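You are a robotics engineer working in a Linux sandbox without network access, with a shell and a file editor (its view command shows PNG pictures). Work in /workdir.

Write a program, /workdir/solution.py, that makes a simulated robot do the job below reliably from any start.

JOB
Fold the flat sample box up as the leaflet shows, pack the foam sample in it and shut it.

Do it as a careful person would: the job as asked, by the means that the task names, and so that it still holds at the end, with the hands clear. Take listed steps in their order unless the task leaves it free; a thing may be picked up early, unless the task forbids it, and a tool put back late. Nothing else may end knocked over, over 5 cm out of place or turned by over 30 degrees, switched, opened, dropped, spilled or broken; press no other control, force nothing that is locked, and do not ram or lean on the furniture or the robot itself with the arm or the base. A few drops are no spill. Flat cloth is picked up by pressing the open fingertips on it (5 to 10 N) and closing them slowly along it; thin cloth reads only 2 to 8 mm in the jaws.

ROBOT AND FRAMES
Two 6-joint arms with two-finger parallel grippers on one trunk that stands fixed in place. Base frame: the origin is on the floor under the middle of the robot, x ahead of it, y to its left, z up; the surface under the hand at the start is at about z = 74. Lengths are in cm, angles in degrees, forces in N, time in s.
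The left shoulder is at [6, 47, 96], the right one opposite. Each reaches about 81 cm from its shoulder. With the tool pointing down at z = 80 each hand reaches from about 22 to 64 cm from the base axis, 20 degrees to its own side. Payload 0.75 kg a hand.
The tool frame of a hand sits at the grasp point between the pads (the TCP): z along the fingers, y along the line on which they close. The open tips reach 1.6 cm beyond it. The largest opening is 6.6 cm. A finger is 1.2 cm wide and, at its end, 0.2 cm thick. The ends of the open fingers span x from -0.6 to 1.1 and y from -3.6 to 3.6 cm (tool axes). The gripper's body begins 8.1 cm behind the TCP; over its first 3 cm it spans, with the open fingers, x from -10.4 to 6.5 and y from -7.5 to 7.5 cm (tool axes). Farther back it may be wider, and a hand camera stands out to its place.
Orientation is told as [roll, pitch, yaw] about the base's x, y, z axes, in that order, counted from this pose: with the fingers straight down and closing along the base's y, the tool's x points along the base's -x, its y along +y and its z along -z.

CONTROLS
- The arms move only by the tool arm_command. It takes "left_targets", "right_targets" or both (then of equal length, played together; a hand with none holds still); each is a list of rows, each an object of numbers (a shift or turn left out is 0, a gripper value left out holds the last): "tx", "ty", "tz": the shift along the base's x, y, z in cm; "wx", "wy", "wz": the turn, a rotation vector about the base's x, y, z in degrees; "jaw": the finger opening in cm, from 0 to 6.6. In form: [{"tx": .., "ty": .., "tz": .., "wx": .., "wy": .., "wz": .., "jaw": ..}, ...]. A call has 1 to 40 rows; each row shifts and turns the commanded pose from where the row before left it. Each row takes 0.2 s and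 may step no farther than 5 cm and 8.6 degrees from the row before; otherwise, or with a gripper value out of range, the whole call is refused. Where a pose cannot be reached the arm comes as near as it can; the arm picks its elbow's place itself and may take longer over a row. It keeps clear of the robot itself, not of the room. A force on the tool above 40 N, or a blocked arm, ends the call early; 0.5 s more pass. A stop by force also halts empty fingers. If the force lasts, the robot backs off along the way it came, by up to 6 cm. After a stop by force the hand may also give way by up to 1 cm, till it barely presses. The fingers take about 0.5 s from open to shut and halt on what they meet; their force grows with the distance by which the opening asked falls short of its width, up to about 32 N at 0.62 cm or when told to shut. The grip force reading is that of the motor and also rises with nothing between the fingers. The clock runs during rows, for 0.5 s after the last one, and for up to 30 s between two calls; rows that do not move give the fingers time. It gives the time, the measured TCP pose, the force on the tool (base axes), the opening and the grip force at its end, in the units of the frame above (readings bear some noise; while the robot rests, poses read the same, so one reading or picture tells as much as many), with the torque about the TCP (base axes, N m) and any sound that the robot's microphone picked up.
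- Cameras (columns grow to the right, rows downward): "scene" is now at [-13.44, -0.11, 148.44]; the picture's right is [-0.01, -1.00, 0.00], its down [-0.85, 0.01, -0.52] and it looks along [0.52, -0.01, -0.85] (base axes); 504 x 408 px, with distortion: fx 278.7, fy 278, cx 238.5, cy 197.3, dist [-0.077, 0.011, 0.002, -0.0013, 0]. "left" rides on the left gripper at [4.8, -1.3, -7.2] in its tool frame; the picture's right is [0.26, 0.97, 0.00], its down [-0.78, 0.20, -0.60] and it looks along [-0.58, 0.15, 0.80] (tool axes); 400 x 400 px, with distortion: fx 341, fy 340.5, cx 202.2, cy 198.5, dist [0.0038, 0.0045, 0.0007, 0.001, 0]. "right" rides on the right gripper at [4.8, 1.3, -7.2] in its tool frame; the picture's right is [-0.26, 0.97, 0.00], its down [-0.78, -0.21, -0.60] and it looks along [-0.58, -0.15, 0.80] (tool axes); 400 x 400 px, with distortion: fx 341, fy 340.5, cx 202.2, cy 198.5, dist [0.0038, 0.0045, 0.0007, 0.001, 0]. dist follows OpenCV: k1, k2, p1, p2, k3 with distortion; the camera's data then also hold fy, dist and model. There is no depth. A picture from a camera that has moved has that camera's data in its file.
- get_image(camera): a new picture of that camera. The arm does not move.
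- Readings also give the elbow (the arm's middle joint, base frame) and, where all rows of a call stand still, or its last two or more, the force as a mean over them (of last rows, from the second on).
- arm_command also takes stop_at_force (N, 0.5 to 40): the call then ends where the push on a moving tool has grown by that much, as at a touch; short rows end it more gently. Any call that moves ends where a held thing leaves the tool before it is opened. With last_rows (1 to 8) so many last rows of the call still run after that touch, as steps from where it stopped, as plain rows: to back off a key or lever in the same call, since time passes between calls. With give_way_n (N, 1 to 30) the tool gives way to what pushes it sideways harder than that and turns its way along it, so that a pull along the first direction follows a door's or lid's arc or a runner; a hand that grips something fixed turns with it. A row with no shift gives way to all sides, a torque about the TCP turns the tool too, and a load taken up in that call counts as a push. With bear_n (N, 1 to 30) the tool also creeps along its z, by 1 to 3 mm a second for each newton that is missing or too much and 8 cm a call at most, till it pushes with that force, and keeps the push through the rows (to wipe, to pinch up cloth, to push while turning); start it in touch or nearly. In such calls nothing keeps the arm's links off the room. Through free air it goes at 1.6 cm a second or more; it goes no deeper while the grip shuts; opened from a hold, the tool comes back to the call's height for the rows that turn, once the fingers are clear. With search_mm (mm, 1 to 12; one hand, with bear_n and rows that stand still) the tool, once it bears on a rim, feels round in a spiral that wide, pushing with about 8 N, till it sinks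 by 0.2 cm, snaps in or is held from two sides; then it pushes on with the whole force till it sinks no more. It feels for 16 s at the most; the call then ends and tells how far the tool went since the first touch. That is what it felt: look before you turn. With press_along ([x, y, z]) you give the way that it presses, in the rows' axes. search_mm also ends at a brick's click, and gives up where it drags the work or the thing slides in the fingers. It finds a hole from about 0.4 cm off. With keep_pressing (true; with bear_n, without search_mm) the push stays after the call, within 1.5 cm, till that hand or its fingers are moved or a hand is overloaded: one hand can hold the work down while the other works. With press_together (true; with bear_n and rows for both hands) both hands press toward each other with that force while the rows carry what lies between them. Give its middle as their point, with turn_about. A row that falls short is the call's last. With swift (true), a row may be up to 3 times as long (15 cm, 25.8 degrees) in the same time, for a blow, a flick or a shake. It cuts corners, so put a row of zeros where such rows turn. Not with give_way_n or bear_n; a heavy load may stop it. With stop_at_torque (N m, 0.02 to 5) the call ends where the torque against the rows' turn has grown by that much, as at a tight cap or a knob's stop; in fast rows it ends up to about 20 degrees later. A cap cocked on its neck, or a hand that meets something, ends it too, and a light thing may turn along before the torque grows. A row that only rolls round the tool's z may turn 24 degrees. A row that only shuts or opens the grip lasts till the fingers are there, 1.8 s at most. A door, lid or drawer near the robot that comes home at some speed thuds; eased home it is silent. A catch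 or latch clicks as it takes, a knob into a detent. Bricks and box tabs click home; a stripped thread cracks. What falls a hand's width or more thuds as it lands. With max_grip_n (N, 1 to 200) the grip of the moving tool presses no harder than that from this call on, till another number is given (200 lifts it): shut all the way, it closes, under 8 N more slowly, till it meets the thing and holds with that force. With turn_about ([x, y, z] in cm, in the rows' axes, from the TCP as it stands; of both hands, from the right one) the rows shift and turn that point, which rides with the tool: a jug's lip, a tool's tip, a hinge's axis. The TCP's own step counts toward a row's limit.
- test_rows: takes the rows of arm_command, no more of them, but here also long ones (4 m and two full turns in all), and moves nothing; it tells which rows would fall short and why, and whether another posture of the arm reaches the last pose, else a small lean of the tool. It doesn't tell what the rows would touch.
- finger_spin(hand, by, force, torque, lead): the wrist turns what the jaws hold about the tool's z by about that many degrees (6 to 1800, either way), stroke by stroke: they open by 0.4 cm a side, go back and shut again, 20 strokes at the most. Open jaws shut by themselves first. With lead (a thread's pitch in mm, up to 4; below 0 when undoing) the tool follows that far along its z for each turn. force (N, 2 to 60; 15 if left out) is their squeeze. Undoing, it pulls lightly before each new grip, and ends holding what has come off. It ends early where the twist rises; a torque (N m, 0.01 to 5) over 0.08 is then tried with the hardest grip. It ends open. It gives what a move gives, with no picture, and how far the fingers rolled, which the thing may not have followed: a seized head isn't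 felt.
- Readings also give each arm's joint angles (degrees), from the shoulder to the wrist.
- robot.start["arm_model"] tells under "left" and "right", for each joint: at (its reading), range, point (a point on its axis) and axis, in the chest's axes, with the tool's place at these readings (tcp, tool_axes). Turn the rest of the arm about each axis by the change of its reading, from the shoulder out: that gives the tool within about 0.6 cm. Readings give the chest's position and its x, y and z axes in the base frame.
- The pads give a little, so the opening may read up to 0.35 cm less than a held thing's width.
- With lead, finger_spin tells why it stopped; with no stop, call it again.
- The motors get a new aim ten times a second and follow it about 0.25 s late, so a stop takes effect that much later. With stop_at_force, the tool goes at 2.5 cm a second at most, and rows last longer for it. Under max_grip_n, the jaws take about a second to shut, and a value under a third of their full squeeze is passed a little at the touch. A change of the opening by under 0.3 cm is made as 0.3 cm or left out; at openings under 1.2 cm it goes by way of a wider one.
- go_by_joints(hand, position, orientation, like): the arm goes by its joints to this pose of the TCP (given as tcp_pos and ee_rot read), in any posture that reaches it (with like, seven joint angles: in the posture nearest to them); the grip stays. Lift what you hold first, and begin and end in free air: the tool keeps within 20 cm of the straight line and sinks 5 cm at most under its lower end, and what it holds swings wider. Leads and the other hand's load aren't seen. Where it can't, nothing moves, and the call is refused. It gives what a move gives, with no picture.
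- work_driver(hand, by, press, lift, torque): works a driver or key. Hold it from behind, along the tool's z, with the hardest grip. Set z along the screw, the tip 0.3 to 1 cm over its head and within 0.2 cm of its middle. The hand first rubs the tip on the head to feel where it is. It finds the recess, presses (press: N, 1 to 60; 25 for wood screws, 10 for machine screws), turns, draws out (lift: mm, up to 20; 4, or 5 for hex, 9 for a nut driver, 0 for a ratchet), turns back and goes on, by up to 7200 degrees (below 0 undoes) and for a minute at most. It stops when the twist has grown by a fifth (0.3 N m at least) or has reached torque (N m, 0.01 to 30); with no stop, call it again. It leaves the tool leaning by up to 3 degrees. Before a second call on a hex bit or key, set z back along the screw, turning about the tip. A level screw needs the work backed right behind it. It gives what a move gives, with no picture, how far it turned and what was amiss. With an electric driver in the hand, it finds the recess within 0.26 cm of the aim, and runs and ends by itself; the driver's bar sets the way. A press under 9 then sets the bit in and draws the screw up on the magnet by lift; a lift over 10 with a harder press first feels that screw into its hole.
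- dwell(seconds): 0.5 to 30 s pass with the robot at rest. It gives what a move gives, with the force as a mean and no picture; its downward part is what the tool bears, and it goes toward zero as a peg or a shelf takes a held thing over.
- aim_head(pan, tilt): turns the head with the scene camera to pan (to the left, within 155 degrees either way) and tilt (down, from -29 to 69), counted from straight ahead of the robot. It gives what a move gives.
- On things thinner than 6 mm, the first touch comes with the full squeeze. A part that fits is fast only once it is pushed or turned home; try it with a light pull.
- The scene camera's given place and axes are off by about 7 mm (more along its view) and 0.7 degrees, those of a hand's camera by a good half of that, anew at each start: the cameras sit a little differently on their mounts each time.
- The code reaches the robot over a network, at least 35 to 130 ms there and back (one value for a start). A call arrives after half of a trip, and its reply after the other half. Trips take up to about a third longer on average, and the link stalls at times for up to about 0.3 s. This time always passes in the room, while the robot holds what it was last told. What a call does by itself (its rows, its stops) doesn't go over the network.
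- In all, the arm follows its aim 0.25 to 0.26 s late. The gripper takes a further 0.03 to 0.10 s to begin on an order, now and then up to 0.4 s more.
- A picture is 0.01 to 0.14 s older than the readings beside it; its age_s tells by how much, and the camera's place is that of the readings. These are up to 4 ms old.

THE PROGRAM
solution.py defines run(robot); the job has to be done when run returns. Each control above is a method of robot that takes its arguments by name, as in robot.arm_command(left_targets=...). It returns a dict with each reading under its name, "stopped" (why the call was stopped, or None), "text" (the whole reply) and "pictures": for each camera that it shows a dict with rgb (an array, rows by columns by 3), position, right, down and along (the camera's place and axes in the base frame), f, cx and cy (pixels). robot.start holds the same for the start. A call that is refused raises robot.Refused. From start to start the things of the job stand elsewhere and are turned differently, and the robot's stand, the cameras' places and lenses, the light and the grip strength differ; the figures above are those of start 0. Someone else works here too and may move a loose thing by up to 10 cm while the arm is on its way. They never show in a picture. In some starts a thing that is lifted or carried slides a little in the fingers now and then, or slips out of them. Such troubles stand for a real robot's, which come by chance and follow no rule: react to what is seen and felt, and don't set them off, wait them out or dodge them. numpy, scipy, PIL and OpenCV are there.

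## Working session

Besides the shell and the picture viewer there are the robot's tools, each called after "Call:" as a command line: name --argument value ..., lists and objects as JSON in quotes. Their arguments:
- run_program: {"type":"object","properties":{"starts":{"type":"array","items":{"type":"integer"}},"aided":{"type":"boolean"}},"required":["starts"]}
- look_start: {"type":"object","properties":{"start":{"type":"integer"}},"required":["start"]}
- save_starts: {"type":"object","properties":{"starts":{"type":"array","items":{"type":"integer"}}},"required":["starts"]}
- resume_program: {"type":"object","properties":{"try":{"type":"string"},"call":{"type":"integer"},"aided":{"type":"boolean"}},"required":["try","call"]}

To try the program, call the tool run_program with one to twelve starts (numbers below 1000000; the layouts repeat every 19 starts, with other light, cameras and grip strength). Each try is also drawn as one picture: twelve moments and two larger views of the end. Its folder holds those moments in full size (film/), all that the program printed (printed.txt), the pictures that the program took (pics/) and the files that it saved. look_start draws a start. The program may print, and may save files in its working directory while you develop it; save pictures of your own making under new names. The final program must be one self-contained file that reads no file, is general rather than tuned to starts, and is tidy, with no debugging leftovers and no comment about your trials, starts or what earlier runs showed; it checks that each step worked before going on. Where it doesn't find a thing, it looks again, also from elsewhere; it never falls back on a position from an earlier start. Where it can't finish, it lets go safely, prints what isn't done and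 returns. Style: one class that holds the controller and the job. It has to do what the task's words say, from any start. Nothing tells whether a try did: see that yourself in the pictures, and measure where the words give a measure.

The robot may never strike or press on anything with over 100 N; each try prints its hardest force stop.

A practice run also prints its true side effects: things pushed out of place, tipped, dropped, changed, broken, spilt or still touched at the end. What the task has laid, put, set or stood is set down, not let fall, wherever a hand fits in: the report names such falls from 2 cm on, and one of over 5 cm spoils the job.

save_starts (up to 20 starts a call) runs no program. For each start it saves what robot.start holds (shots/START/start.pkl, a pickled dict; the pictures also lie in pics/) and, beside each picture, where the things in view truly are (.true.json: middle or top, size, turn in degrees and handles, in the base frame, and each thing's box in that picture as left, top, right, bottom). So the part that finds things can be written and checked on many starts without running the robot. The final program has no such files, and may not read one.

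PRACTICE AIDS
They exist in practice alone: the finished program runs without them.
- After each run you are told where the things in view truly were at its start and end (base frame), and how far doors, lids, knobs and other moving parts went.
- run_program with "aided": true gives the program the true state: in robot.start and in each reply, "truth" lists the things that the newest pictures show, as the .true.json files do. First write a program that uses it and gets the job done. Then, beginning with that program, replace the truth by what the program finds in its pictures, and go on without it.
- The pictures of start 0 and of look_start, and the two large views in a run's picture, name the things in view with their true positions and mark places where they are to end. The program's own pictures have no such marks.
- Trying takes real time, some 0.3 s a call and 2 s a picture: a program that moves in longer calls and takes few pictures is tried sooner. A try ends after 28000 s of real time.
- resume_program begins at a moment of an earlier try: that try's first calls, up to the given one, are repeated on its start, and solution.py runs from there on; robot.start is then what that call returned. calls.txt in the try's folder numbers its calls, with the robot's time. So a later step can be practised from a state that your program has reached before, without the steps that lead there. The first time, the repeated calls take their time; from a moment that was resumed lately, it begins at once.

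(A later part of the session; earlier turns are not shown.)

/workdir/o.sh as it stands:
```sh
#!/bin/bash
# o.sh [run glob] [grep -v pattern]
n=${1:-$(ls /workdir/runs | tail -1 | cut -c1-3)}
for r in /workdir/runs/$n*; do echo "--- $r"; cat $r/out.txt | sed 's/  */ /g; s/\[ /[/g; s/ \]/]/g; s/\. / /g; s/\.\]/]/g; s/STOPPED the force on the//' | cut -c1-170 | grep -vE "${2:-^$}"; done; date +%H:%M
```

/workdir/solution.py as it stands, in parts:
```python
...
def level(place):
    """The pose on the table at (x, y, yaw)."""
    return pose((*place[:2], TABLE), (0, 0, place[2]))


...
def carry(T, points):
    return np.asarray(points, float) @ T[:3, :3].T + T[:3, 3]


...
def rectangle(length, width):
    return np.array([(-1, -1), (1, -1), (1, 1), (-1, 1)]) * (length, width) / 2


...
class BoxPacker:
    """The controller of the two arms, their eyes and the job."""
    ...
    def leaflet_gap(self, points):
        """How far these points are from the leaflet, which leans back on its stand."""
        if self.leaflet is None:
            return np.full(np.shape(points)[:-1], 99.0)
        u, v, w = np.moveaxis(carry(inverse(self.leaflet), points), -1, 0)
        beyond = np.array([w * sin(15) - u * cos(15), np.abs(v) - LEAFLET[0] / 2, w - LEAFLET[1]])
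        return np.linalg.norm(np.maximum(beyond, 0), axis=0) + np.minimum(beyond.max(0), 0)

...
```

View /tmp/a.png

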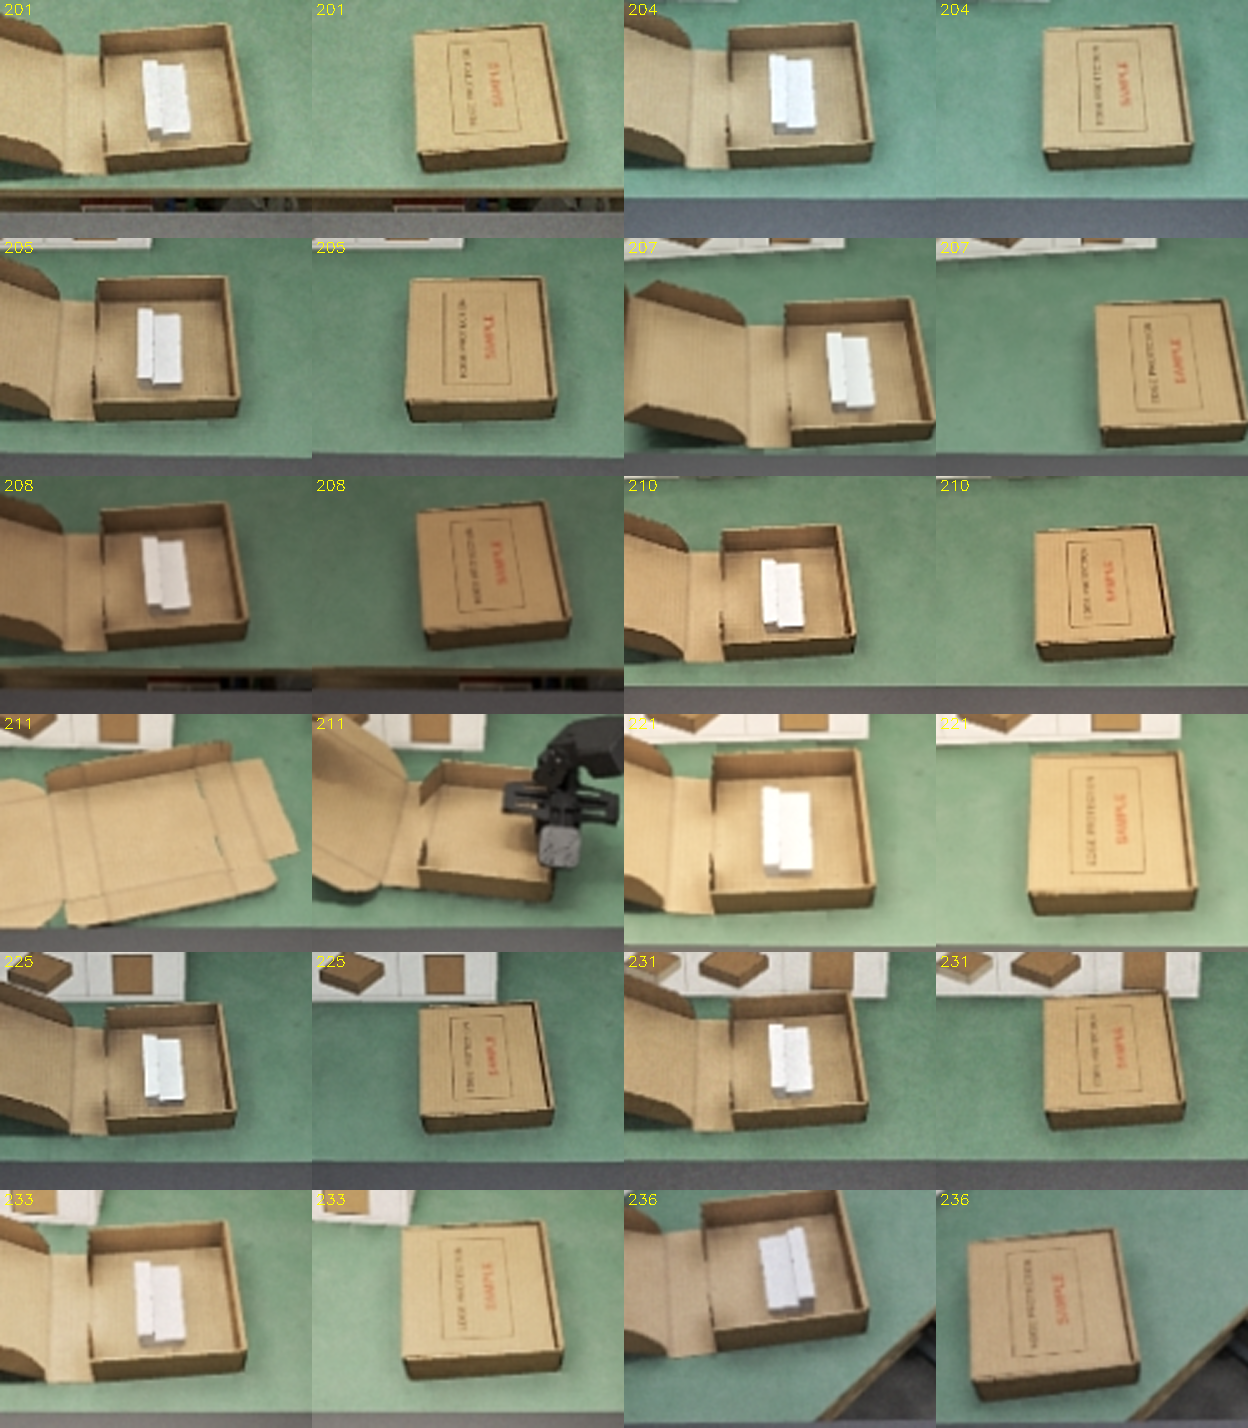

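```bash
cd /workdir && ls runs | tail -22; ls runs/089_start79 | head -20; cat dev/harness.py; cat dev/seq.py; cat t.sh o2.sh
```

```text
087_start215
087_start216
087_start217
087_start218
088_start201
088_start204
088_start205
088_start207
088_start208
088_start210
088_start211
088_start221
088_start225
088_start231
088_start233
088_start236
089_start207
089_start211
089_start57
089_start62
089_start65
089_start79
calls.txt
ck_fold_ears.pkl
ck_fold_front.pkl
ck_get_ready.pkl
ck_pack_foam.pkl
ck_prepare_lid.pkl
ck_raise_sides.pkl
ck_shut_lid.pkl
ck_shut_lid2.pkl
film
film.png
log.pkl
out.txt
pics
printed.txt
solution.py
texts.txt
trace.txt

import pickle, time, traceback
np.set_printoptions(precision=1,suppress=True,linewidth=200)
STEPS=['get_ready','raise_sides','fold_ears','fold_front','prepare_lid','pack_foam','shut_lid']
STOP=None; TRIES=4
class Halt(Exception): pass
def short(k): return ''.join(w[0] for w in k.split()) if ' ' in k else k
class Tap:
    def __init__(s,r,own): s.r=r; s.own=own; s.start=r.start; s.Refused=r.Refused
    def __getattr__(s,n):
        def f(**k):
            o=getattr(s.r,n)(**k); s.own.got(o,n); return o
        return f
class Dev(BoxPacker):
    def __init__(s,robot):
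        s.n=0; s.T={}; s.log=[]; s.out=open('out.txt','w'); s.clock=0; s.txt=open('texts.txt','w'); s.fresh=set(); s.stage=0; s.tries={}; s.trace=[]
        s.got(robot.start,'start'); s.n=0
        super().__init__(Tap(robot,s))
        if robot.start.get('clock',0)>1:
            c=min((pickle.load(open(f,'rb')) for f in RESUME),key=lambda c:abs(c['clock']-robot.start['clock'])+np.abs(c['reading']['left_tcp_pos']-np.array(robot.start['left_tcp_pos'])).sum())
            s.__dict__.update(c); s.tries={}
    def got(s,o,n):
        print(s.n+1,n,o.get('text','').split('truth')[0][:1500],file=s.txt,flush=True)
        s.n+=1; s.clock=o.get('clock',s.clock)
        for t in o.get('truth',[]): s.T[t['name'].replace('flat sample box ','')]=t
        s.fresh={t['name'].replace('flat sample box ','') for t in o.get('truth',[])}
        if o.get('stopped'): s.p(f' #{s.n} STOPPED',o['stopped'][:150])
        for l in re.findall('heard: (.*)',o.get('text','')): s.p(f' #{s.n} heard',l)
    def p(s,*a): print(*a,file=s.out,flush=True)
    def note(s,reading,moved=None,went=0):
        super().note(reading,moved,went)
        if moved and s.box is not None:
            import inspect
            s.trace.append(s.line_for('<'.join([f.function+':'+str(f.lineno) for f in inspect.stack(0)[1:9] if f.function not in('play','move','go','f','run','main')][:2]),moved))
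    def snap(s,c):
        v=super().snap(c)
        s.log.append(dict(view={k:x for k,x in v.items() if k not in('cues','grey','blue')},n=s.n,eye=s.camera(v),truth=(s.true_box(),s.true_fold(),s.true_foam()) if s.T else None,box=s.box,fold=dict(s.fold),foam=s.foam,fresh=s.fresh,mount=s.mount[c].copy(),q=dict(s.q),offset=dict(s.offset)))
        return v
    def mark(s,name):
        d={k:v for k,v in s.__dict__.items() if k not in('robot','out','log','txt','trace')}
        d['sightings']=[({k:x for k,x in v.items() if k not in('cues','grey','blue','rgb')},*r) for v,*r in s.sightings]
        pickle.dump(d,open(f'ck_{name}.pkl','wb')); s.p(f'== {name} call {s.n} t={s.clock:.0f} cpu={time.process_time():.0f}')
    TN={'front':'front wall','top':'wall top','inner':'inner wall','back':'back wall','lid':'lid','flap':'lid flap'}
    for e,f in (('far','right'),('near','left')):
        TN.update({f'{e} side':f'{f} side',f'{e} front ear':f'{f} front ear',f'{e} back ear':f'{f} back ear',f'{e} wing':f'{f} lid wing'})
    def true_fold(s): return {n:float(s.T[s.TN[n]]['now']) if n in s.TN and s.TN[n] in s.T else 0.0 for n in NAMES}
    def true_foam(s):
        f=s.T.get('foam sample'); return f and level((*f['centre'][:2],f['yaw']))
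    def true_box(s):
        ref={'front wall':(0,-9.05),'back wall':(0,8.85),'left side':(-9.62,-.115),'right side':(9.62,-.115)}
        k=[n for n in ref if n in s.T and n in s.fresh]
        if len(k)<2: return None
        A=np.array([ref[n] for n in k])@[1,1j]; P=np.array([s.T[n]['pivot'][:2] for n in k])@[1,1j]
        z=((P-P.mean())*np.conj(A-A.mean())).sum(); z/=abs(z); c=P.mean()-z*A.mean()
        return pose((c.real,c.imag,TABLE),(0,0,np.degrees(np.angle(z))))
    def line_for(s,tag,*hands):
        b=s.true_box(); t=s.T.get('flat sample box',{})
        return ' '.join(map(str,[f'#{s.n} {tag}',*[f"{h[0]}:{carry(inverse(s.box)@s.tool(h),TIP)} miss{s.miss(h)} j{s.reading[h+'_opening']}" for h in hands],
            '' if b is None else place_of(b),*(['tilt',t.get('tilt')] if t.get('tilt') else []),
            ' '.join(f"{short(k)}={v:.0f}" for k,v in s.true_fold().items() if abs(v)>.7 and s.TN.get(k) in s.fresh)]))
    def brief(s,tag,*hands): s.p(s.line_for(tag,*hands))
    def track(s,views,free):
        r=super().track(views,free); l=s.log[-len(views)]; tr=l['truth']; l['fit']=(s.box,dict(s.fold)); l['free']=free
        s.p(f' #{s.n} look {r[0]}/{r[1]}',place_of(s.box),*([f'err{place_of(s.box)-place_of(tr[0])}'] if tr and tr[0] is not None else []),
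            *[f'{short(k)}={s.fold[k]:.0f}'+(f'({tr[1][k]:.0f})' if tr and s.TN.get(k) in l['fresh'] else '') for k in NAMES if k in free or tr and s.TN.get(k) in l['fresh'] and abs(tr[1][k]-s.fold[k])>8])
        return r
    def take_stock(s,*a,**k):
        super().take_stock(*a,**k); t=s.true_foam()
        if s.foam is None or t is not None and np.linalg.norm((s.foam-t)[:2,3])>1: s.p('  foam',None if s.foam is None else place_of(s.foam),'true',None if t is None else place_of(t))
    def calibrate(s):
        f=super().calibrate(); s.cal=f.cost; return f
    def let_go(s):
        s.p('  LET GO',*traceback.format_exc().strip().split('\n')[-1:]); super().let_go()
    def arrange(s,*a,**k):
        t=time.process_time(); r=super().arrange(*a,**k); s.p(' arranged',r,f'{time.process_time()-t:.0f}s'); return r
    def drag(s,place,*a,**k): s.p(' drag to',place); return super().drag(place,*a,**k)
    def carry_foam(s,targets,*a,**k):
        s.p(' carry foam',place_of(s.foam)); super().carry_foam(targets,*a,**k); s.p('  to',s.foam is not None and place_of(s.foam))
def wrap(i,name):
    def f(s):
        if i<s.stage: return
        if name==STOP: s.mark(name); raise Halt
        s.stage=i; k=s.tries[name]=s.tries.get(name,0)+1
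        if k>TRIES: s.mark(name+str(k)); raise Halt
        s.mark(name+('' if k==1 else str(k))); getattr(BoxPacker,name)(s)
        if i==0: s.p(' sightings',[sum(x[0]['name']==h for x in s.sightings) for h in HANDS],f'cost {s.cal:.0f}',*s.offset.values(),'table',place_of(s.table),'leaflet',s.leaflet is not None and place_of(s.leaflet))
        s.stage=i+1
    setattr(Dev,name,f)
for i,name in enumerate(STEPS): wrap(i,name)
def main(d): d.run()
def run(robot):
    d=Dev(robot)
    try: main(d)
    except Halt: pass
    except Exception: d.p(traceback.format_exc()); print('EXC')
    finally:
        pickle.dump(d.log,open('log.pkl','wb')); open('trace.txt','w').write('\n'.join(d.trace)); d.p('end',d.n,d.clock,f'cpu={time.process_time():.0f}')
        if d.T: d.brief('final')
# seq.py run from to [step] -> /tmp/a.png : scene pictures (by picture number) around the box
import sys, glob, json, re, numpy as np, cv2
r=glob.glob(f'/workdir/runs/{sys.argv[1]}')[0]; a,b=map(int,sys.argv[2:4]); step=int(sys.argv[4]) if len(sys.argv)>4 else 1
num=lambda f:int(re.search(r'/(\d+)_\w+\.png',f)[1])
fs=[f for f in sorted(glob.glob(r+'/pics/*_scene.png'),key=num) if a<=num(f)<=b][::step][:12]
tiles=[]
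for f in fs:
    im=cv2.imread(f); j=json.load(open(f[:-4]+'.json'))
    p=np.array([37,6,76.])-j['position']; z=p@j['along']
    u=int(j['cx']+j['f']*(p@j['right'])/z); v=int(j['cy']+j['f']*(p@j['down'])/z)
    t=cv2.resize(im[v-55:v+50,u-85:u+85],None,fx=2.5,fy=2.5,interpolation=cv2.INTER_CUBIC)
    cv2.putText(t,str(num(f)),(3,14),0,0.5,(0,255,255),1); tiles.append(t)
while len(tiles)%3: tiles.append(tiles[0]*0)
cv2.imwrite('/tmp/a.png',np.vstack([np.hstack(tiles[i:i+3]) for i in range(0,len(tiles),3)]))
#!/bin/bash
# t.sh run from to [sed delete pattern]
awk -F'[# ]' -v a=$2 -v b=$3 '$2>=a && $2<=b' /workdir/runs/$1*/trace.txt | sed 's/  */ /g; s/\[ /[/g; s/ \]/]/g; s/\. / /g; s/\.\]/]/g; s/<[a-z_<>]*:[0-9]*//; s/-0\([] ]\)/0\1/g' | sed -E "s/ (${4:-zzz})=-?[0-9]+//g"
#!/bin/bash
# o2.sh run glob: only the looks with free folds, and the events
./o.sh "$1" '^ #[0-9]+ look [0-9]+/[0-9]+ \[[^]]*\]( err\[[^]]*\])?( [a-z]+=-?0\(-?[0-9]+\))*$|^  ?to |arranged|^ foam' | sed -E 's/ err\[[^]]*\]//; s/ cpu=[0-9]+//' | awk '{k=$1$2} k!=p||$2!="look"{print} {p=k}' | cut -c1-130
```

```bash
cd /workdir && grep -n -A22 '== pack_foam' runs/089_start79/out.txt | cut -c1-200 | head -40; ./t.sh 089_start79 712 732 | cut -c1-230; cat runs/089_start79/printed.txt; cat > /tmp/x.py <<'E'
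import pickle,numpy as np
L=pickle.load(open('/workdir/runs/089_start79/log.pkl','rb'))
print([ (l['n'],l['view']['name']) for l in L if 700<l['n']<740])
E
python3 /tmp/x.py; ls runs/089_start79/film
```

```text
171:== pack_foam call 711 t=1608 cpu=152
172- #712 look 542/11 [36.4  1.9  4.9] back=-1(2) lid=30(25)
173- arranged 20 0s
174- carry foam [ 61.4 -37.6  45.8]
175- #730 look 483/20 [35.1  2.8 -1.5] back=1(2) lid=26(25)
176-  to [37.1  2.7  4.9]
177-== shut_lid call 730 t=1644 cpu=153
178- #731 look 482/20 [35.1  2.8 -1.6] back=2(2) lid=26(25) flap=60(64)
179- arranged shut 0s
180- #733 look 465/28 [35.1  2.8 -1.5] err[-0.5 -0.2 -0.2]
181- #743 look 297/26 [35.3  2.6 -1.4] err[-0.4 -0.2 -0.3] back=86(89) lid=43(38) flap=60(64)
182- #745 look 172/40 [35.4  2.6 -1.9] err[-0.4 -0.2 -0.2] back=87(91) lid=69(64) flap=50(64)
183- #745 look 135/119 [ 36.5  -0.3 -50.1] err[  0.7  -3.  -48.4] back=56(91) lid=39(64) flap=22(64)
184- #745 look 107/168 [ 34.6  -0.6 -44.6] err[ -1.1  -3.3 -42.8] back=53(91) lid=46(64) flap=43(64)
185- #745 look 159/47 [35.4  2.5 -2.7] err[-0.3 -0.3 -0.9] back=96(91) lid=59(64) flap=66(64)
186- #745 look 172/41 [35.4  2.6 -2. ] err[-0.4 -0.2 -0.2] back=88(91) lid=69(64) flap=54(64)
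187- #755 look 194/41 [35.1  1.3 -1.7] err[-0.3 -0.1  0.4] back=87(89) lid=86(83) flap=92(94)
188- #755 look 40/145 [ 33.6   0.2 -51.2] err[ -1.8  -1.2 -49.1] back=90(89) lid=74(83) flap=26(94)
189- #755 look 143/49 [35.1  1.3 -1.7] err[-0.3 -0.1  0.4] back=87(89) lid=86(83) flap=46(94)
190- #755 look 173/41 [35.1  1.3 -1.6] err[-0.3 -0.1  0.4] back=87(89) lid=86(83) flap=77(94)
191- #755 look 195/27 [35.1  1.3 -1.7] err[-0.3 -0.1  0.3] back=87(89) lid=86(83) flap=99(94)
192- #762 look 271/23 [34.7  0.4 -1.7] back=84(88) lid=84 flap=86(86)
193-  LET GO <run_path>.Stuck: the lid does not stay shut
#713 travel:461 r:[21.5 -41.6 7.9] miss[0.1 0.1 0.2] j6.61 [36.9 1.9 5.4] top=89 inner=90 back=2 lid=25 flap=64 fs=89 fbe=92 fw=90 nw=91
#716 reach:1467 r:[21.7 -42.3 4.4] miss[-0.2 -0.1 -0.1] j6.61 [36.9 1.9 5.4] top=89 inner=90 back=2 lid=25 flap=64 fs=89 fbe=92 fw=90 nw=91
#717 settle:374 r:[21.4 -42.4 4] miss[0.1 0 0.4] j6.61 [36.9 1.9 5.4] top=89 inner=90 back=2 lid=25 flap=64 fs=89 fbe=92 fw=90 nw=91
#718 settle:374 r:[21.3 -42.4 4.3] miss[0.2 0 0] j6.61 [36.9 1.9 5.4] top=89 inner=90 back=2 lid=25 flap=64 fs=89 fbe=92 fw=90 nw=91
#719 settle:374 r:[21.7 -42.4 4.6] miss[-0.2 0 -0.3] j6.61 [36.9 1.9 5.4] top=89 inner=90 back=2 lid=25 flap=64 fs=89 fbe=92 fw=90 nw=91
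#720 reach:1467 r:[21.9 -42.3 1.3] miss[-0.4 -0.1 -0.6] j6.61 [36.9 1.9 5.4] top=89 inner=90 back=2 lid=25 flap=64 fs=89 fbe=92 fw=90 nw=91
#721 reach:1467 r:[21.3 -42.4 0.6] miss[0.2 0 0.2] j5.37 [36.9 1.9 5.4] top=89 inner=90 back=2 lid=25 flap=64 fs=89 fbe=92 fw=90 nw=91
#723 carry_foam:1490 r:[21.5 -42.6 7.3] miss[0 0.2 0.3] j4.0 [36.9 1.9 5.4] top=89 inner=90 back=2 lid=25 flap=64 fs=89 fbe=92 fw=90 nw=91
#724 carry_foam:1493 r:[0 0.5 7.7] miss[0 0.1 -0.1] j4.0 [35.6 2.9 -1.4] top=89 inner=90 back=2 lid=25 flap=64 fs=89 fbe=92 fw=90 ns=90 nw=91
#725 reach:1467 r:[0 0.7 1.1] miss[0 -0.1 -0.1] j4.0 [35.6 2.9 -1.4] top=89 inner=90 back=2 lid=25 flap=64 fs=89 fbe=92 fw=90 ns=90 nw=91
#726 settle:374 r:[0 0.6 1] miss[0 -0.1 -0.1] j4.0 [35.6 2.9 -1.4] top=89 inner=90 back=2 lid=25 flap=64 fs=89 fbe=92 fw=90 ns=90 nw=91
#727 reach:1467 r:[0 0.5 0.6] miss[0 0.1 0.3] j6.58 [35.6 2.9 -1.4] top=89 inner=90 back=2 lid=25 flap=64 fs=89 fbe=92 fw=90 ns=90 nw=91
#728 reach:1467 r:[0 0.4 8.9] miss[0 0.2 0.2] j6.58 [35.6 2.9 -1.4] top=89 inner=90 back=2 lid=25 flap=64 fs=89 fbe=92 fw=90 ns=90 nw=91
#729 travel:461 r:[-9.2 -41.1 28.7] miss[0 -0.2 -0.3] j6.58 top=89 inner=90 back=2 lid=25 flap=64 fbe=92 fw=90 nw=91
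#732 travel:461 r:[0 -8.3 9.3] miss[0 0.1 0.3] j6.58 [35.6 2.9 -1.4] top=89 inner=90 back=2 lid=25 flap=64 fs=89 fbe=92 fw=90 ns=90 nbe=89 nw=91
While shutting the lid: the lid does not stay shut.
The box is folded, packed and shut.
[(707, 'scene'), (711, 'scene'), (712, 'scene'), (714, 'scene'), (715, 'right'), (730, 'scene'), (731, 'scene'), (733, 'scene')]
00_0s.png
01_607s.png
02_960s.png
03_1105s.png
04_1249s.png
05_1353s.png
06_1452s.png
07_1595s.png
08_1615s.png
09_1653s.png
10_1732s.png
11_1754s.png
```

```bash
cd /workdir && grep -n 'leaflet' runs/089_start79/out.txt | cut -c1-250; cat > /tmp/x.py <<'E'
import pickle,numpy as np,cv2
L=pickle.load(open('/workdir/runs/089_start79/log.pkl','rb'))
ims=[cv2.resize(l['view']['rgb'][:,:,::-1],(630,510)) for l in L if l['n'] in (712,714,730)]
ims.append(cv2.resize(cv2.imread('/workdir/runs/089_start79/film/08_1615s.png'),(630,510)))
cv2.imwrite('/tmp/a.png',np.vstack([np.hstack(ims[:2]),np.hstack(ims[2:])]))
E
python3 /tmp/x.py; awk '/^72[3-5] /,/^726 /' runs/089_start79/texts.txt | cut -c1-400 | head -70; sed -n 722,727p runs/089_start79/calls.txt | cut -c1-200
```

```text
7: sightings [7, 7] cost 19 [ 1.3  0.2 -0.1 -3.1  0.5 -1. ] [ 0.5  0.5 -0.4 -1.9  1.6 -0.9] table [43. 12. -1.] leaflet [50.  9. -3.]
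723 arm_command clock: 1626.8
left_tcp_pos: [30.86, 39.58, 104.43]
left_ee_rot: [-3.5, 0.3, 2.4]
left_force: [3.1, -1.2, -0.1]
left_moment: [0.01, -0.07, 0.03]
left_opening: 2.99
left_finger_force: 0.0
left_joint angles: [14.0, -19.3, 0.0, 112.9, 3.4, 85.7, 16.1]
left_elbow: [1.9, 48.01, 126.31]
right_tcp_pos: [61.77, -38.93, 83.42]
right_ee_rot: [0.5, -21.7, 41.3]
right_force: [-0.8, 0.4, -6.7]
right_moment: [0.04, -0.18, -0.08]
right_opening: 4.0
right_finger_force: 3.4
right_joint angles: [3.5, 39.3, 0.0, 77.4, 18.4, 47.7, -48.5]
right_elbow: [29.6, -45.58, 115.49]
right joints allow a turn about the tool's z of: [220.0, -120.0]
chest position: [-0.0, 0.0, 95.99]
chest axes: [[1.0, 0.0, 0.0], [0.0, 1.0, 0.0], [0.0, 0.0, 1.0]]
head pan, tilt: [-0.1, 55.9]
724 arm_command clock: 1632.2
left_tcp_pos: [30.85, 39.58, 104.45]
left_ee_rot: [-3.5, 0.2, 2.4]
left_force: [2.6, -1.2, -0.8]
left_moment: [0.01, -0.03, 0.05]
left_opening: 2.99
left_finger_force: 0.0
left_joint angles: [14.0, -19.3, 0.0, 112.9, 3.5, 85.7, 16.1]
left_elbow: [1.82, 47.98, 126.3]
right_tcp_pos: [36.06, 2.78, 83.42]
right_ee_rot: [2.9, -19.0, 3.1]
right_force: [-7.3, -14.8, 0.7]
right_moment: [0.17, -0.01, 0.05]
right_opening: 4.0
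right_finger_force: 3.7
right_joint angles: [64.0, 46.0, 0.0, 64.1, -17.6, 59.0, 68.0]
right_elbow: [17.31, -23.91, 112.6]
right joints allow a turn about the tool's z of: [100.0, -240.0]
chest position: [-0.0, 0.0, 95.99]
chest axes: [[1.0, 0.0, 0.0], [0.0, 1.0, 0.0], [0.0, 0.0, 1.0]]
head pan, tilt: [-0.1, 55.9]
725 arm_command clock: 1633.8
left_tcp_pos: [30.84, 39.58, 104.46]
left_ee_rot: [-3.5, 0.2, 2.4]
left_force: [2.3, -0.2, -0.2]
left_moment: [-0.02, -0.02, 0.04]
left_opening: 2.99
left_finger_force: 0.0
left_joint angles: [14.0, -19.3, 0.0, 112.9, 3.5, 85.7, 16.1]
left_elbow: [1.82, 47.98, 126.3]
right_tcp_pos: [36.05, 2.97, 76.81]
right_ee_rot: [2.7, -18.9, 2.4]
right_force: [0.2, -1.2, 3.7]
right_moment: [-0.15, 0.14, -0.08]
right_opening: 4.0
right_finger_force: 3.8
right_joint angles: [64.1, 52.9, 0.0, 64.2, -19.2, 52.9, 71.6]
right_elbow: [18.0, -22.2, 109.4]
right joints allow a turn about the tool's z of: [100.0, -240.0]
chest position: [-0.0, 0.0, 95.99]
chest axes: [[1.0, 0.0, 0.0], [0.0, 1.0, 0.0], [0.0, 0.0, 1.0]]
head pan, tilt: [-0.1, 55.9]
726 arm_command clock: 1634.6
722 1625.2 s dwell
723 1626.8 s arm_command
724 1632.2 s arm_command
725 1633.8 s arm_command
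726 1634.6 s arm_command
727 1635.9 s arm_command
```

View /tmp/a.png

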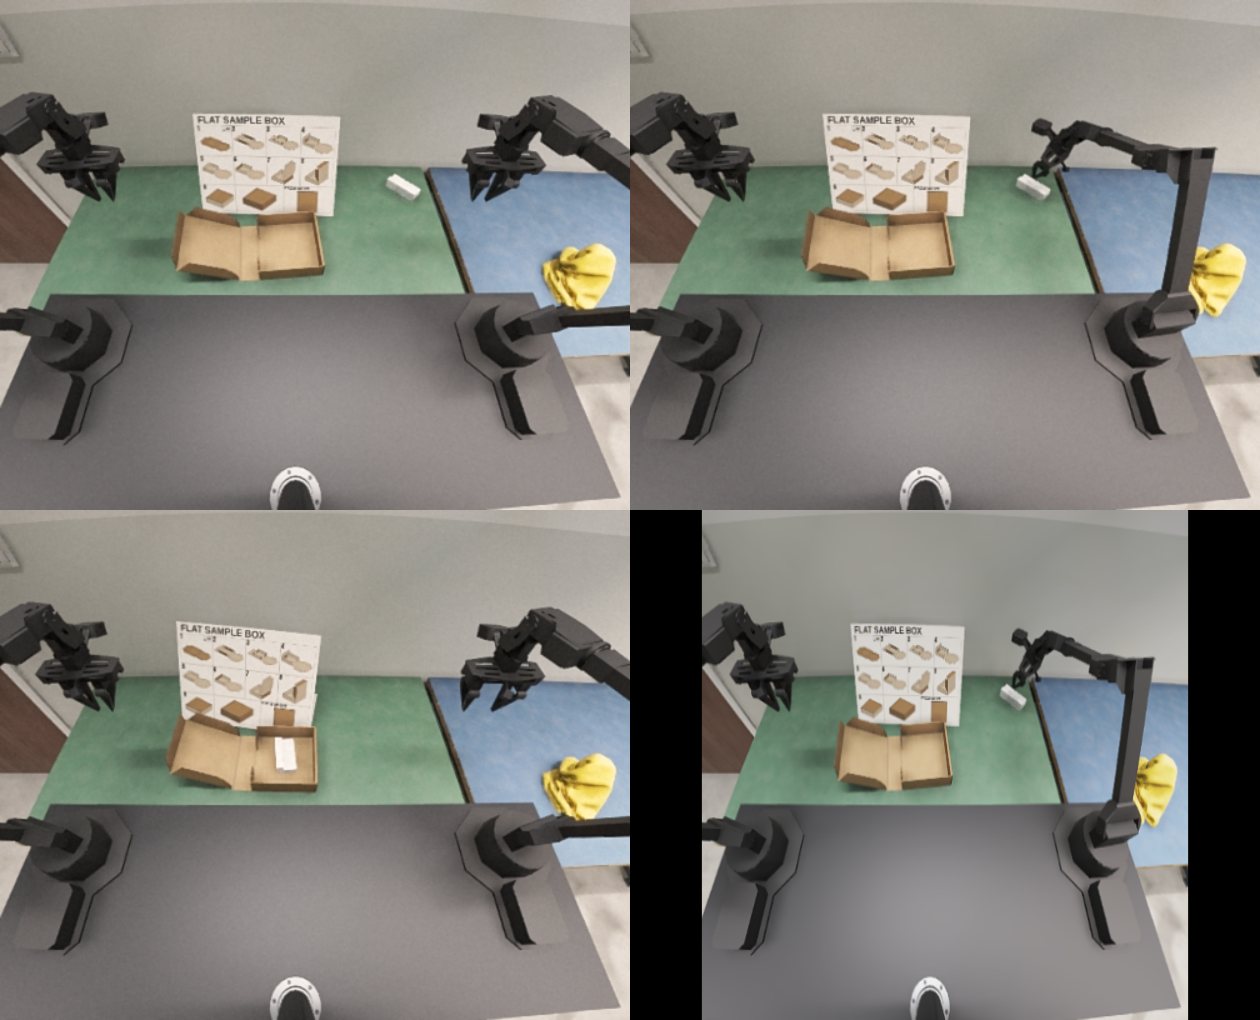

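```bash
cd /workdir && cat > /tmp/x.py <<'E'
import pickle,numpy as np,cv2
exec(open('/workdir/solution.py').read())
np.set_printoptions(precision=1,suppress=True,linewidth=200)
s=BoxPacker.__new__(BoxPacker); s.__dict__.update(pickle.load(open('/workdir/runs/089_start79/ck_pack_foam.pkl','rb')))
a=np.array([61.4,-37.6,45.8]); b=np.array([36.4,2.5,4.9])
for f in np.linspace(0,1,17):
    p=a+f*(b-a); print(p,s.leaflet_gap(carry(level(p),np.c_[rectangle(11,5.6),[8]*4])).min().round(1))
E
python3 /tmp/x.py; grep -n -E 'carry|  to|foam|LET|table|==' runs/089_start65/out.txt | cut -c1-200; cat dev/pl.sh; ls dev
```

```text
[ 61.4 -37.6  45.8] 19.0
[ 59.8 -35.1  43.2] 16.6
[ 58.3 -32.6  40.7] 14.3
[ 56.7 -30.1  38.1] 11.9
[ 55.1 -27.6  35.6] 9.6
[ 53.6 -25.1  33. ] 7.3
[ 52.  -22.6  30.5] 5.0
[ 50.5 -20.1  27.9] 2.8
[ 48.9 -17.6  25.3] 0.5
[ 47.3 -15.   22.8] -0.2
[ 45.8 -12.5  20.2] 1.1
[ 44.2 -10.   17.7] 0.8
[42.6 -7.5 15.1] 2.4
[41.1 -5.  12.6] 4.1
[39.5 -2.5 10. ] 5.8
[38.  -0.   7.5] 7.5
[36.4  2.5  4.9] 9.2
1:== get_ready call 0 t=0 cpu=1
5:  foam [ 55.2  -9.2 -10.5] true [ 56.3  -8.9 170. ]
7: sightings [7, 7] cost 35 [-0.7 -0.1  0.1  1.5  1.9  2. ] [ 1.5  0.3 -0.7 -3.1  1.2  3. ] table [43.  22.5 42.5] leaflet [53.5 27.  45.5]
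8:== raise_sides call 40 t=94 cpu=12
10: carry foam [55.8 -8.7 -9.8]
12:  foam [ 62.8 -36.2 -47.6] true [ 62.1 -35.4 134. ]
13:  to [ 62.8 -36.2 -47.6]
17:  foam [ 62.8 -36.2 -47.3] true [ 62.1 -35.4 134. ]
21:  foam None true [ 62.1 -35.4 134. ]
61:  foam [ 62.8 -36.2 -46.5] true [ 62.1 -35.4 134. ]
65:  foam [ 62.8 -36.2 -47.3] true [ 62.1 -35.4 134. ]
70:  foam [ 62.8 -36.2 -47.6] true [ 62.1 -35.4 134. ]
75:  foam None true [ 62.1 -35.4 134. ]
76:== fold_ears call 265 t=464 cpu=51
78:  foam [ 62.8 -36.2 -46.5] true [ 62.1 -35.4 134. ]
83:  foam None true [ 62.1 -35.4 134. ]
87:  foam None true [ 62.1 -35.4 134. ]
93:  foam [ 62.8 -36.2 -47.3] true [ 62.1 -35.4 134. ]
97:  foam None true [ 62.1 -35.4 134. ]
102:  foam None true [ 62.1 -35.4 134. ]
105:  foam None true [ 62.1 -35.4 134. ]
109:  foam [ 62.8 -36.2 -46.9] true [ 62.1 -35.4 134. ]
114:  LET GO <run_path>.Stuck: a move ended early: stopped in row 10 (left hand): the force on the tool passed its limit at 40 N (the readings are from after the stop); the commanded pose is now the m
115:== fold_front call 458 t=810 cpu=74
117:  foam [ 62.8 -36.2 -46.5] true [ 62.1 -35.4 134. ]
121:  foam [ 62.8 -36.2 -46.1] true [ 62.1 -35.4 134. ]
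124:  foam [ 62.8 -36.2 -46.5] true [ 62.1 -35.4 134. ]
129:  foam None true [ 62.1 -35.4 134. ]
139:  foam [ 62.8 -36.2 -46.9] true [ 62.1 -35.4 134. ]
143:== prepare_lid call 577 t=1024 cpu=91
145:  foam [ 62.8 -36.2 -48. ] true [ 62.1 -35.4 134. ]
149:  foam [ 62.8 -36.2 -48. ] true [ 62.1 -35.4 134. ]
152:  foam [ 62.9 -36.1 -46.5] true [ 62.1 -35.4 134. ]
158:  foam [ 62.8 -36.2 -47.6] true [ 62.1 -35.4 134. ]
161:  foam [ 62.8 -36.2 -47.3] true [ 62.1 -35.4 134. ]
169:  foam [ 62.8 -36.2 -48. ] true [ 62.1 -35.4 134. ]
173:  foam [ 62.8 -36.2 -47.3] true [ 62.1 -35.4 134. ]
179:  foam None true [ 62.1 -35.4 134. ]
183:  foam [ 62.8 -36.2 -46.5] true [ 62.1 -35.4 134. ]
188:  foam [ 62.8 -36.2 -47.3] true [ 62.1 -35.4 134. ]
189:== pack_foam call 784 t=1413 cpu=123
191:  foam None true [ 62.1 -35.4 134. ]
192:  LET GO <run_path>.Stuck: the foam is not to be seen
193:== pack_foam2 call 794 t=1421 cpu=125
195:  foam [ 62.8 -36.2 -46.5] true [ 62.1 -35.4 134. ]
197: carry foam [ 62.8 -36.2 -46.5]
198:  LET GO <run_path>.Stuck: the foam has slipped from the jaws
199:== pack_foam3 call 813 t=1453 cpu=126
201:  foam [ 62.6 -36.2 133.5] true [ 61.3 -35.4 134. ]
205:  foam [ 62.2 -36.4 -46.9] true [ 61.3 -35.4 134. ]
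207: carry foam [ 62.2 -36.4 -46.9]
209:  foam [ 61.2 -36.4 132.8] true [ 59.8 -35.7 134. ]
210:  to [ 61.2 -36.4 132.8]
211:  LET GO <run_path>.Stuck: the foam does not lie in the box
212:== pack_foam4 call 847 t=1517 cpu=130
214:  foam [ 61.2 -36.4 132.8] true [ 59.8 -35.7 134. ]
216: carry foam [ 61.2 -36.4 132.8]
218:  to [ 57.5 -35.8 -47.3]
219:  LET GO <run_path>.Stuck: the foam does not lie in the box
220:== pack_foam5 call 868 t=1556 cpu=131
#!/bin/bash
cd /workdir; a=(); b=(); i=0; for n in ${@:-$(seq 0 18)}; do if ((i++%2)); then a+=($n); else b+=($n); fi; done
python3 dev/plan.py ${a[@]} > /tmp/o1.txt 2>&1 &  python3 dev/plan.py ${b[@]} > /tmp/o2.txt 2>&1; wait
cat /tmp/o2.txt /tmp/o1.txt | sed 's/  */ /g; s/\[ /[/g; s/ \]/]/g; s/\. / /g; s/\.\]/]/g' | cut -c1-200 > /tmp/o.txt
awk '/^[0-9]/{printf "%s\n%s:",(NR>1?" drags " d " foams " f:""),$1; d=0;f=0; next} /drag to/{d++} /^ foam/{f++} /STUCK|!!|rows|Error/{printf "%s",$0} END{print " drags " d " foams " f}' /tmp/o.txt
an.py
ba.py
base.py
cal.py
ed.py
ends.py
fing.py
flat.py
foamtest.py
forces.py
harness.py
kin.py
lay.py
mont.py
off.py
old
pics.py
pl.sh
plan.py
sab.py
seq.py
track.py
util.py
vw.py
why.py
y1.py
y2.py
y3.py
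y4.py
y5.py
```

```bash
cd /workdir && cat dev/plan.py; cat dev/foamtest.py; grep -n -E '^[0-9]|foam' /tmp/o.txt | head -80
```

```text
exec(open('/workdir/dev/pics.py').read())
import time
TB=[(44.5,8,0),(53,18,2),(47.5,16,0),(43,14,0),(53.5,4.5,0),(45,27,-1),(43.5,22,0),(46.5,25,3),(43,24.5,42.5),(50.5,12.5,-1),(48.5,25.5,0),(55.5,24.5,-1)]
def setup(n,cls=BoxPacker):
    class R: start=pickle.load(open(f'/workdir/shots/{n}/start.pkl','rb'))
    b=cls(R)
    for h in HANDS: b.goal[h]=b.home(h)
    b.box,L,b.foam=truths(n)
    v=b.develop(dict(R.start['pictures']['scene'],name='scene'))
    t,l=b.find_table(v)
    b.table=level(TB[n]) if n<12 else t
    b.leaflet=L if L is not None else (l if l is not None else b.table@level((8,5,0))@pose((0,0,-TABLE)))
    return b
class Sim(BoxPacker):
    """No robot: motions only check their ways."""
    notes=None
    def say(s,*a): print('   ',*a)
    def play(s,h,steps,**o):
        q=np.array([p for p,_ in steps]); lw=s.leeway(h,q); rm=min(s.room(h,p,j) for p,j in steps)
        if lw<1 or rm<0.5:
            import inspect
            s.say('!!',h,f'leeway {lw:.0f} room {rm:.1f}',[f.function+':'+str(f.lineno) for f in inspect.stack(0)[1:6] if f.function not in('move','go')])
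        s.goal[h],s.jaw[h]=steps[-1]; s.q[h]=s.goal[h]; s.rows=getattr(s,'rows',0)+len(steps)
        s.reading=dict(s.reading); s.reading[h+'_opening']=4 if o.get('max_grip_n')==4 or h in s.carrying else .6
    def dwell(s,t): s.clicks=2
    def look(s,free=None,hand=None):
        if free and 'front' in free and s.fold['front']>75: s.fold.update(front=90,top=90,inner=90)
        if hand: s.fold[list(free)[0]]=18
        for k in free or {}:
            if 'wing' in k and s.fold[k]>50: s.fold[k]=90
    def take_stock(s,free=None): pass
    def snap(s,c): return None
    def find_foam(s,v): return None
    def foam_stayed(s): return True
    def fit_foam(s,v,f): return f
    def drag(s,place,*a,**k):
        super().drag(place,*a,**k); s.say('drag to',place,'got',place_of(s.box))
    def carry_foam(s,t,*a,**k):
        f=s.foam; super().carry_foam(t,*a,**k); s.say('foam',place_of(f),'->',place_of(s.foam))
    def arrange(s,o,*a,**k):
        t=time.process_time(); r=super().arrange(o,*a,**k)
        s.say('arranged',r,place_of(s.box),f'rate {s.rate(place_of(s.box),o[r],s.edge_points(np.eye(4),s.fold)[0][::3]):.1f} {time.process_time()-t:.0f}s'); return r
    def let_go(s):
        import traceback; s.say(traceback.format_exc()[-500:]); raise SystemExit
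if __name__=='__main__':
  for n in map(int,sys.argv[1:]):
    b=setup(n,Sim); print(n,place_of(b.box),'table',place_of(b.table),'leaflet',place_of(b.leaflet),'foam',place_of(b.foam),flush=True)
    try:
        for st in (b.raise_sides,b.fold_ears,b.fold_front,b.prepare_lid,b.pack_foam,b.shut_lid): st()
        print('    rows',b.rows)
    except Stuck as e:
        import traceback; print('    STUCK',st.__name__,e,[f'{f.name}:{f.lineno}' for f in traceback.extract_tb(e.__traceback__)])
exec(open('/workdir/dev/pics.py').read())
def views():
    for f in sorted(glob.glob('/workdir/runs/08[2-9]*/log.pkl')):
        L=pickle.load(open(f,'rb')); b=mk(int(f.split('start')[1].split('/')[0].split('_')[0])%19)
        for i,l in enumerate(L):
            v=b.develop(dict(l['view']))
            if v['name']!='scene' and l['foam'] is not None and l['n']>42 and L[i-1]['n']==l['n']-1 and 'fit' not in L[i-1]:
                b.mount[v['name']]=l['mount']; b.offset=l['offset']; yield f[14:25],b,v,l
if __name__=='__main__':
    out=[]
    for r,b,v,l in views(): out.append((r,v,l['n'],l['mount'],l['offset'],l['foam'],l['truth'][2],b.camera(v)))
    pickle.dump(out,open('/tmp/foamviews.pkl','wb')); print(len(out))
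1:0 [31.4 1.5 -12] table [44.5 8 0] leaflet [52.2 9.1 -2] foam [34.4 -22.8 118]
2: foam [34.4 -22.8 118] -> [29 -35 135]
23: foam [29 -35 135] -> [36.1 7.3 15]
26:2 [30.5 9.8 8] table [47.5 16 0] leaflet [54.1 20.2 -3] foam [43.5 -16.6 -27]
28: foam [43.5 -16.6 -27] -> [59 -26 -90]
43: foam [59 -26 -90] -> [36.7 7.1 -165]
46:4 [36.2 4.1 10] table [53.5 4.5 0] leaflet [61 7 -2.5] foam [36.8 -24.4 47]
50: foam [36.8 -24.4 47] -> [35 -41 135]
61: foam [35 -41 135] -> [36.2 3.1 2]
64:6 [27.3 14.5 10] table [43.5 22 0] leaflet [50.5 25.1 -4] foam [35.4 -12.2 -176]
65: foam [35.4 -12.2 -176] -> [29 -29 135]
70: foam [29 -29 135] -> [29 -32 135]
85: foam [29 -32 135] -> [36.2 2.3 4]
88:8 [35.4 11.3 61] table [43 24.5 42.5] leaflet [54.3 26.7 46] foam [56.3 -8.9 170]
89: foam [56.3 -8.9 170] -> [59 -26 135]
96: foam [59 -26 135] -> [59 -29 135]
103: foam [59 -29 135] -> [59 -26 90]
113: foam [59 -26 90] -> [36.1 7.1 11]
116:10 [32.6 22.8 12] table [48.5 25.5 0] leaflet [57.7 20.3 3] foam [39.5 -5.1 98]
117: foam [39.5 -5.1 98] -> [59 -26 90]
132: foam [59 -26 90] -> [33.1 -0.4 -0]
135:12 [29.6 12.5 -10] table [42.5 22 -1] leaflet [51.3 12.8 2] foam [33.2 -11.8 -87]
136: foam [33.2 -11.8 -87] -> [59 -29 -135]
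157: foam [59 -29 -135] -> [36.2 2.3 4]
160:14 [39.9 11.2 6] table [48.5 23 0.5] leaflet [55.9 31.6 -2] foam [37.8 -12 -169]
161: foam [37.8 -12 -169] -> [59 -26 -90]
177: foam [59 -26 -90] -> [31.9 2.1 0]
180:16 [26.9 8 30] table [45.5 14.5 3.5] leaflet [51 19.9 0] foam [38.3 -15.2 40]
181: foam [38.3 -15.2 40] -> [29 -38 0]
200: foam [29 -38 0] -> [36.2 2.3 -176]
203:18 [46.6 9 2] table [48.5 10.5 -4] leaflet [63.5 2 5] foam [50 -20.4 99]
204: foam [50 -20.4 99] -> [59 -35 90]
219: foam [59 -35 90] -> [36.2 3.1 2]
222:1 [40.9 18.4 31] table [53 18 2] leaflet [61.2 26.7 2] foam [46 -14 -79]
223: foam [46 -14 -79] -> [59 -32 -90]
239: foam [59 -32 -90] -> [36.2 3.1 2]
242:3 [32.1 6.4 14] table [43 14 0] leaflet [50.2 8.6 -2] foam [33.4 -19.2 -160]
243: foam [33.4 -19.2 -160] -> [53 -29 -90]
246: foam [53 -29 -90] -> [59 -32 -135]
249: foam [59 -32 -135] -> [62 -38 -135]
268: foam [62 -38 -135] -> [36.2 2.3 -176]
271:5 [32 28.4 -6] table [45 27 -1] leaflet [51.7 32 -5] foam [38.2 -4.1 107]
272: foam [38.2 -4.1 107] -> [59 -26 180]
278: foam [59 -26 180] -> [65 -17 180]
293: foam [65 -17 180] -> [56 -20 180]
295: foam [56 -20 180] -> [36.2 2.3 4]
298:7 [34.3 19 17] table [46.5 25 3] leaflet [55.5 31.7 7] foam [37.7 -7.3 -173]
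299: foam [37.7 -7.3 -173] -> [59 -26 -90]
313: foam [59 -26 -90] -> [32.5 0.8 -0]
316:9 [35.4 13.5 2] table [50.5 12.5 -1] leaflet [54.9 18.3 3] foam [39.8 -20 -135]
317: foam [39.8 -20 -135] -> [59 -35 -90]
334: foam [59 -35 -90] -> [36.7 7.1 15]
337:11 [45.9 21.3 2] table [55.5 24.5 -1] leaflet [65.5 23.5 2] foam [44 -7.2 -152]
338: foam [44 -7.2 -152] -> [59 -26 -90]
355: foam [59 -26 -90] -> [36.2 2.1 3]
358:13 [40.2 16.4 -3] table [52.5 16 -1] leaflet [60 11 -3] foam [46 -15.2 17]
359: foam [46 -15.2 17] -> [59 -32 90]
375: foam [59 -32 90] -> [36.2 3.1 2]
378:15 [35.2 24.2 -8] table [46 20.5 -1] leaflet [55.5 25 1] foam [35.6 -9.3 -56]
379: foam [35.6 -9.3 -56] -> [59 -26 -90]
395: foam [59 -26 -90] -> [31.9 2.1 0]
398:17 [35.8 1.5 15] table [49 12 0.5] leaflet [55.8 15.8 5] foam [33.1 -18.4 -139]
399: foam [33.1 -18.4 -139] -> [59 -26 -90]
413: foam [59 -26 -90] -> [29.5 -0.2 -8]
```

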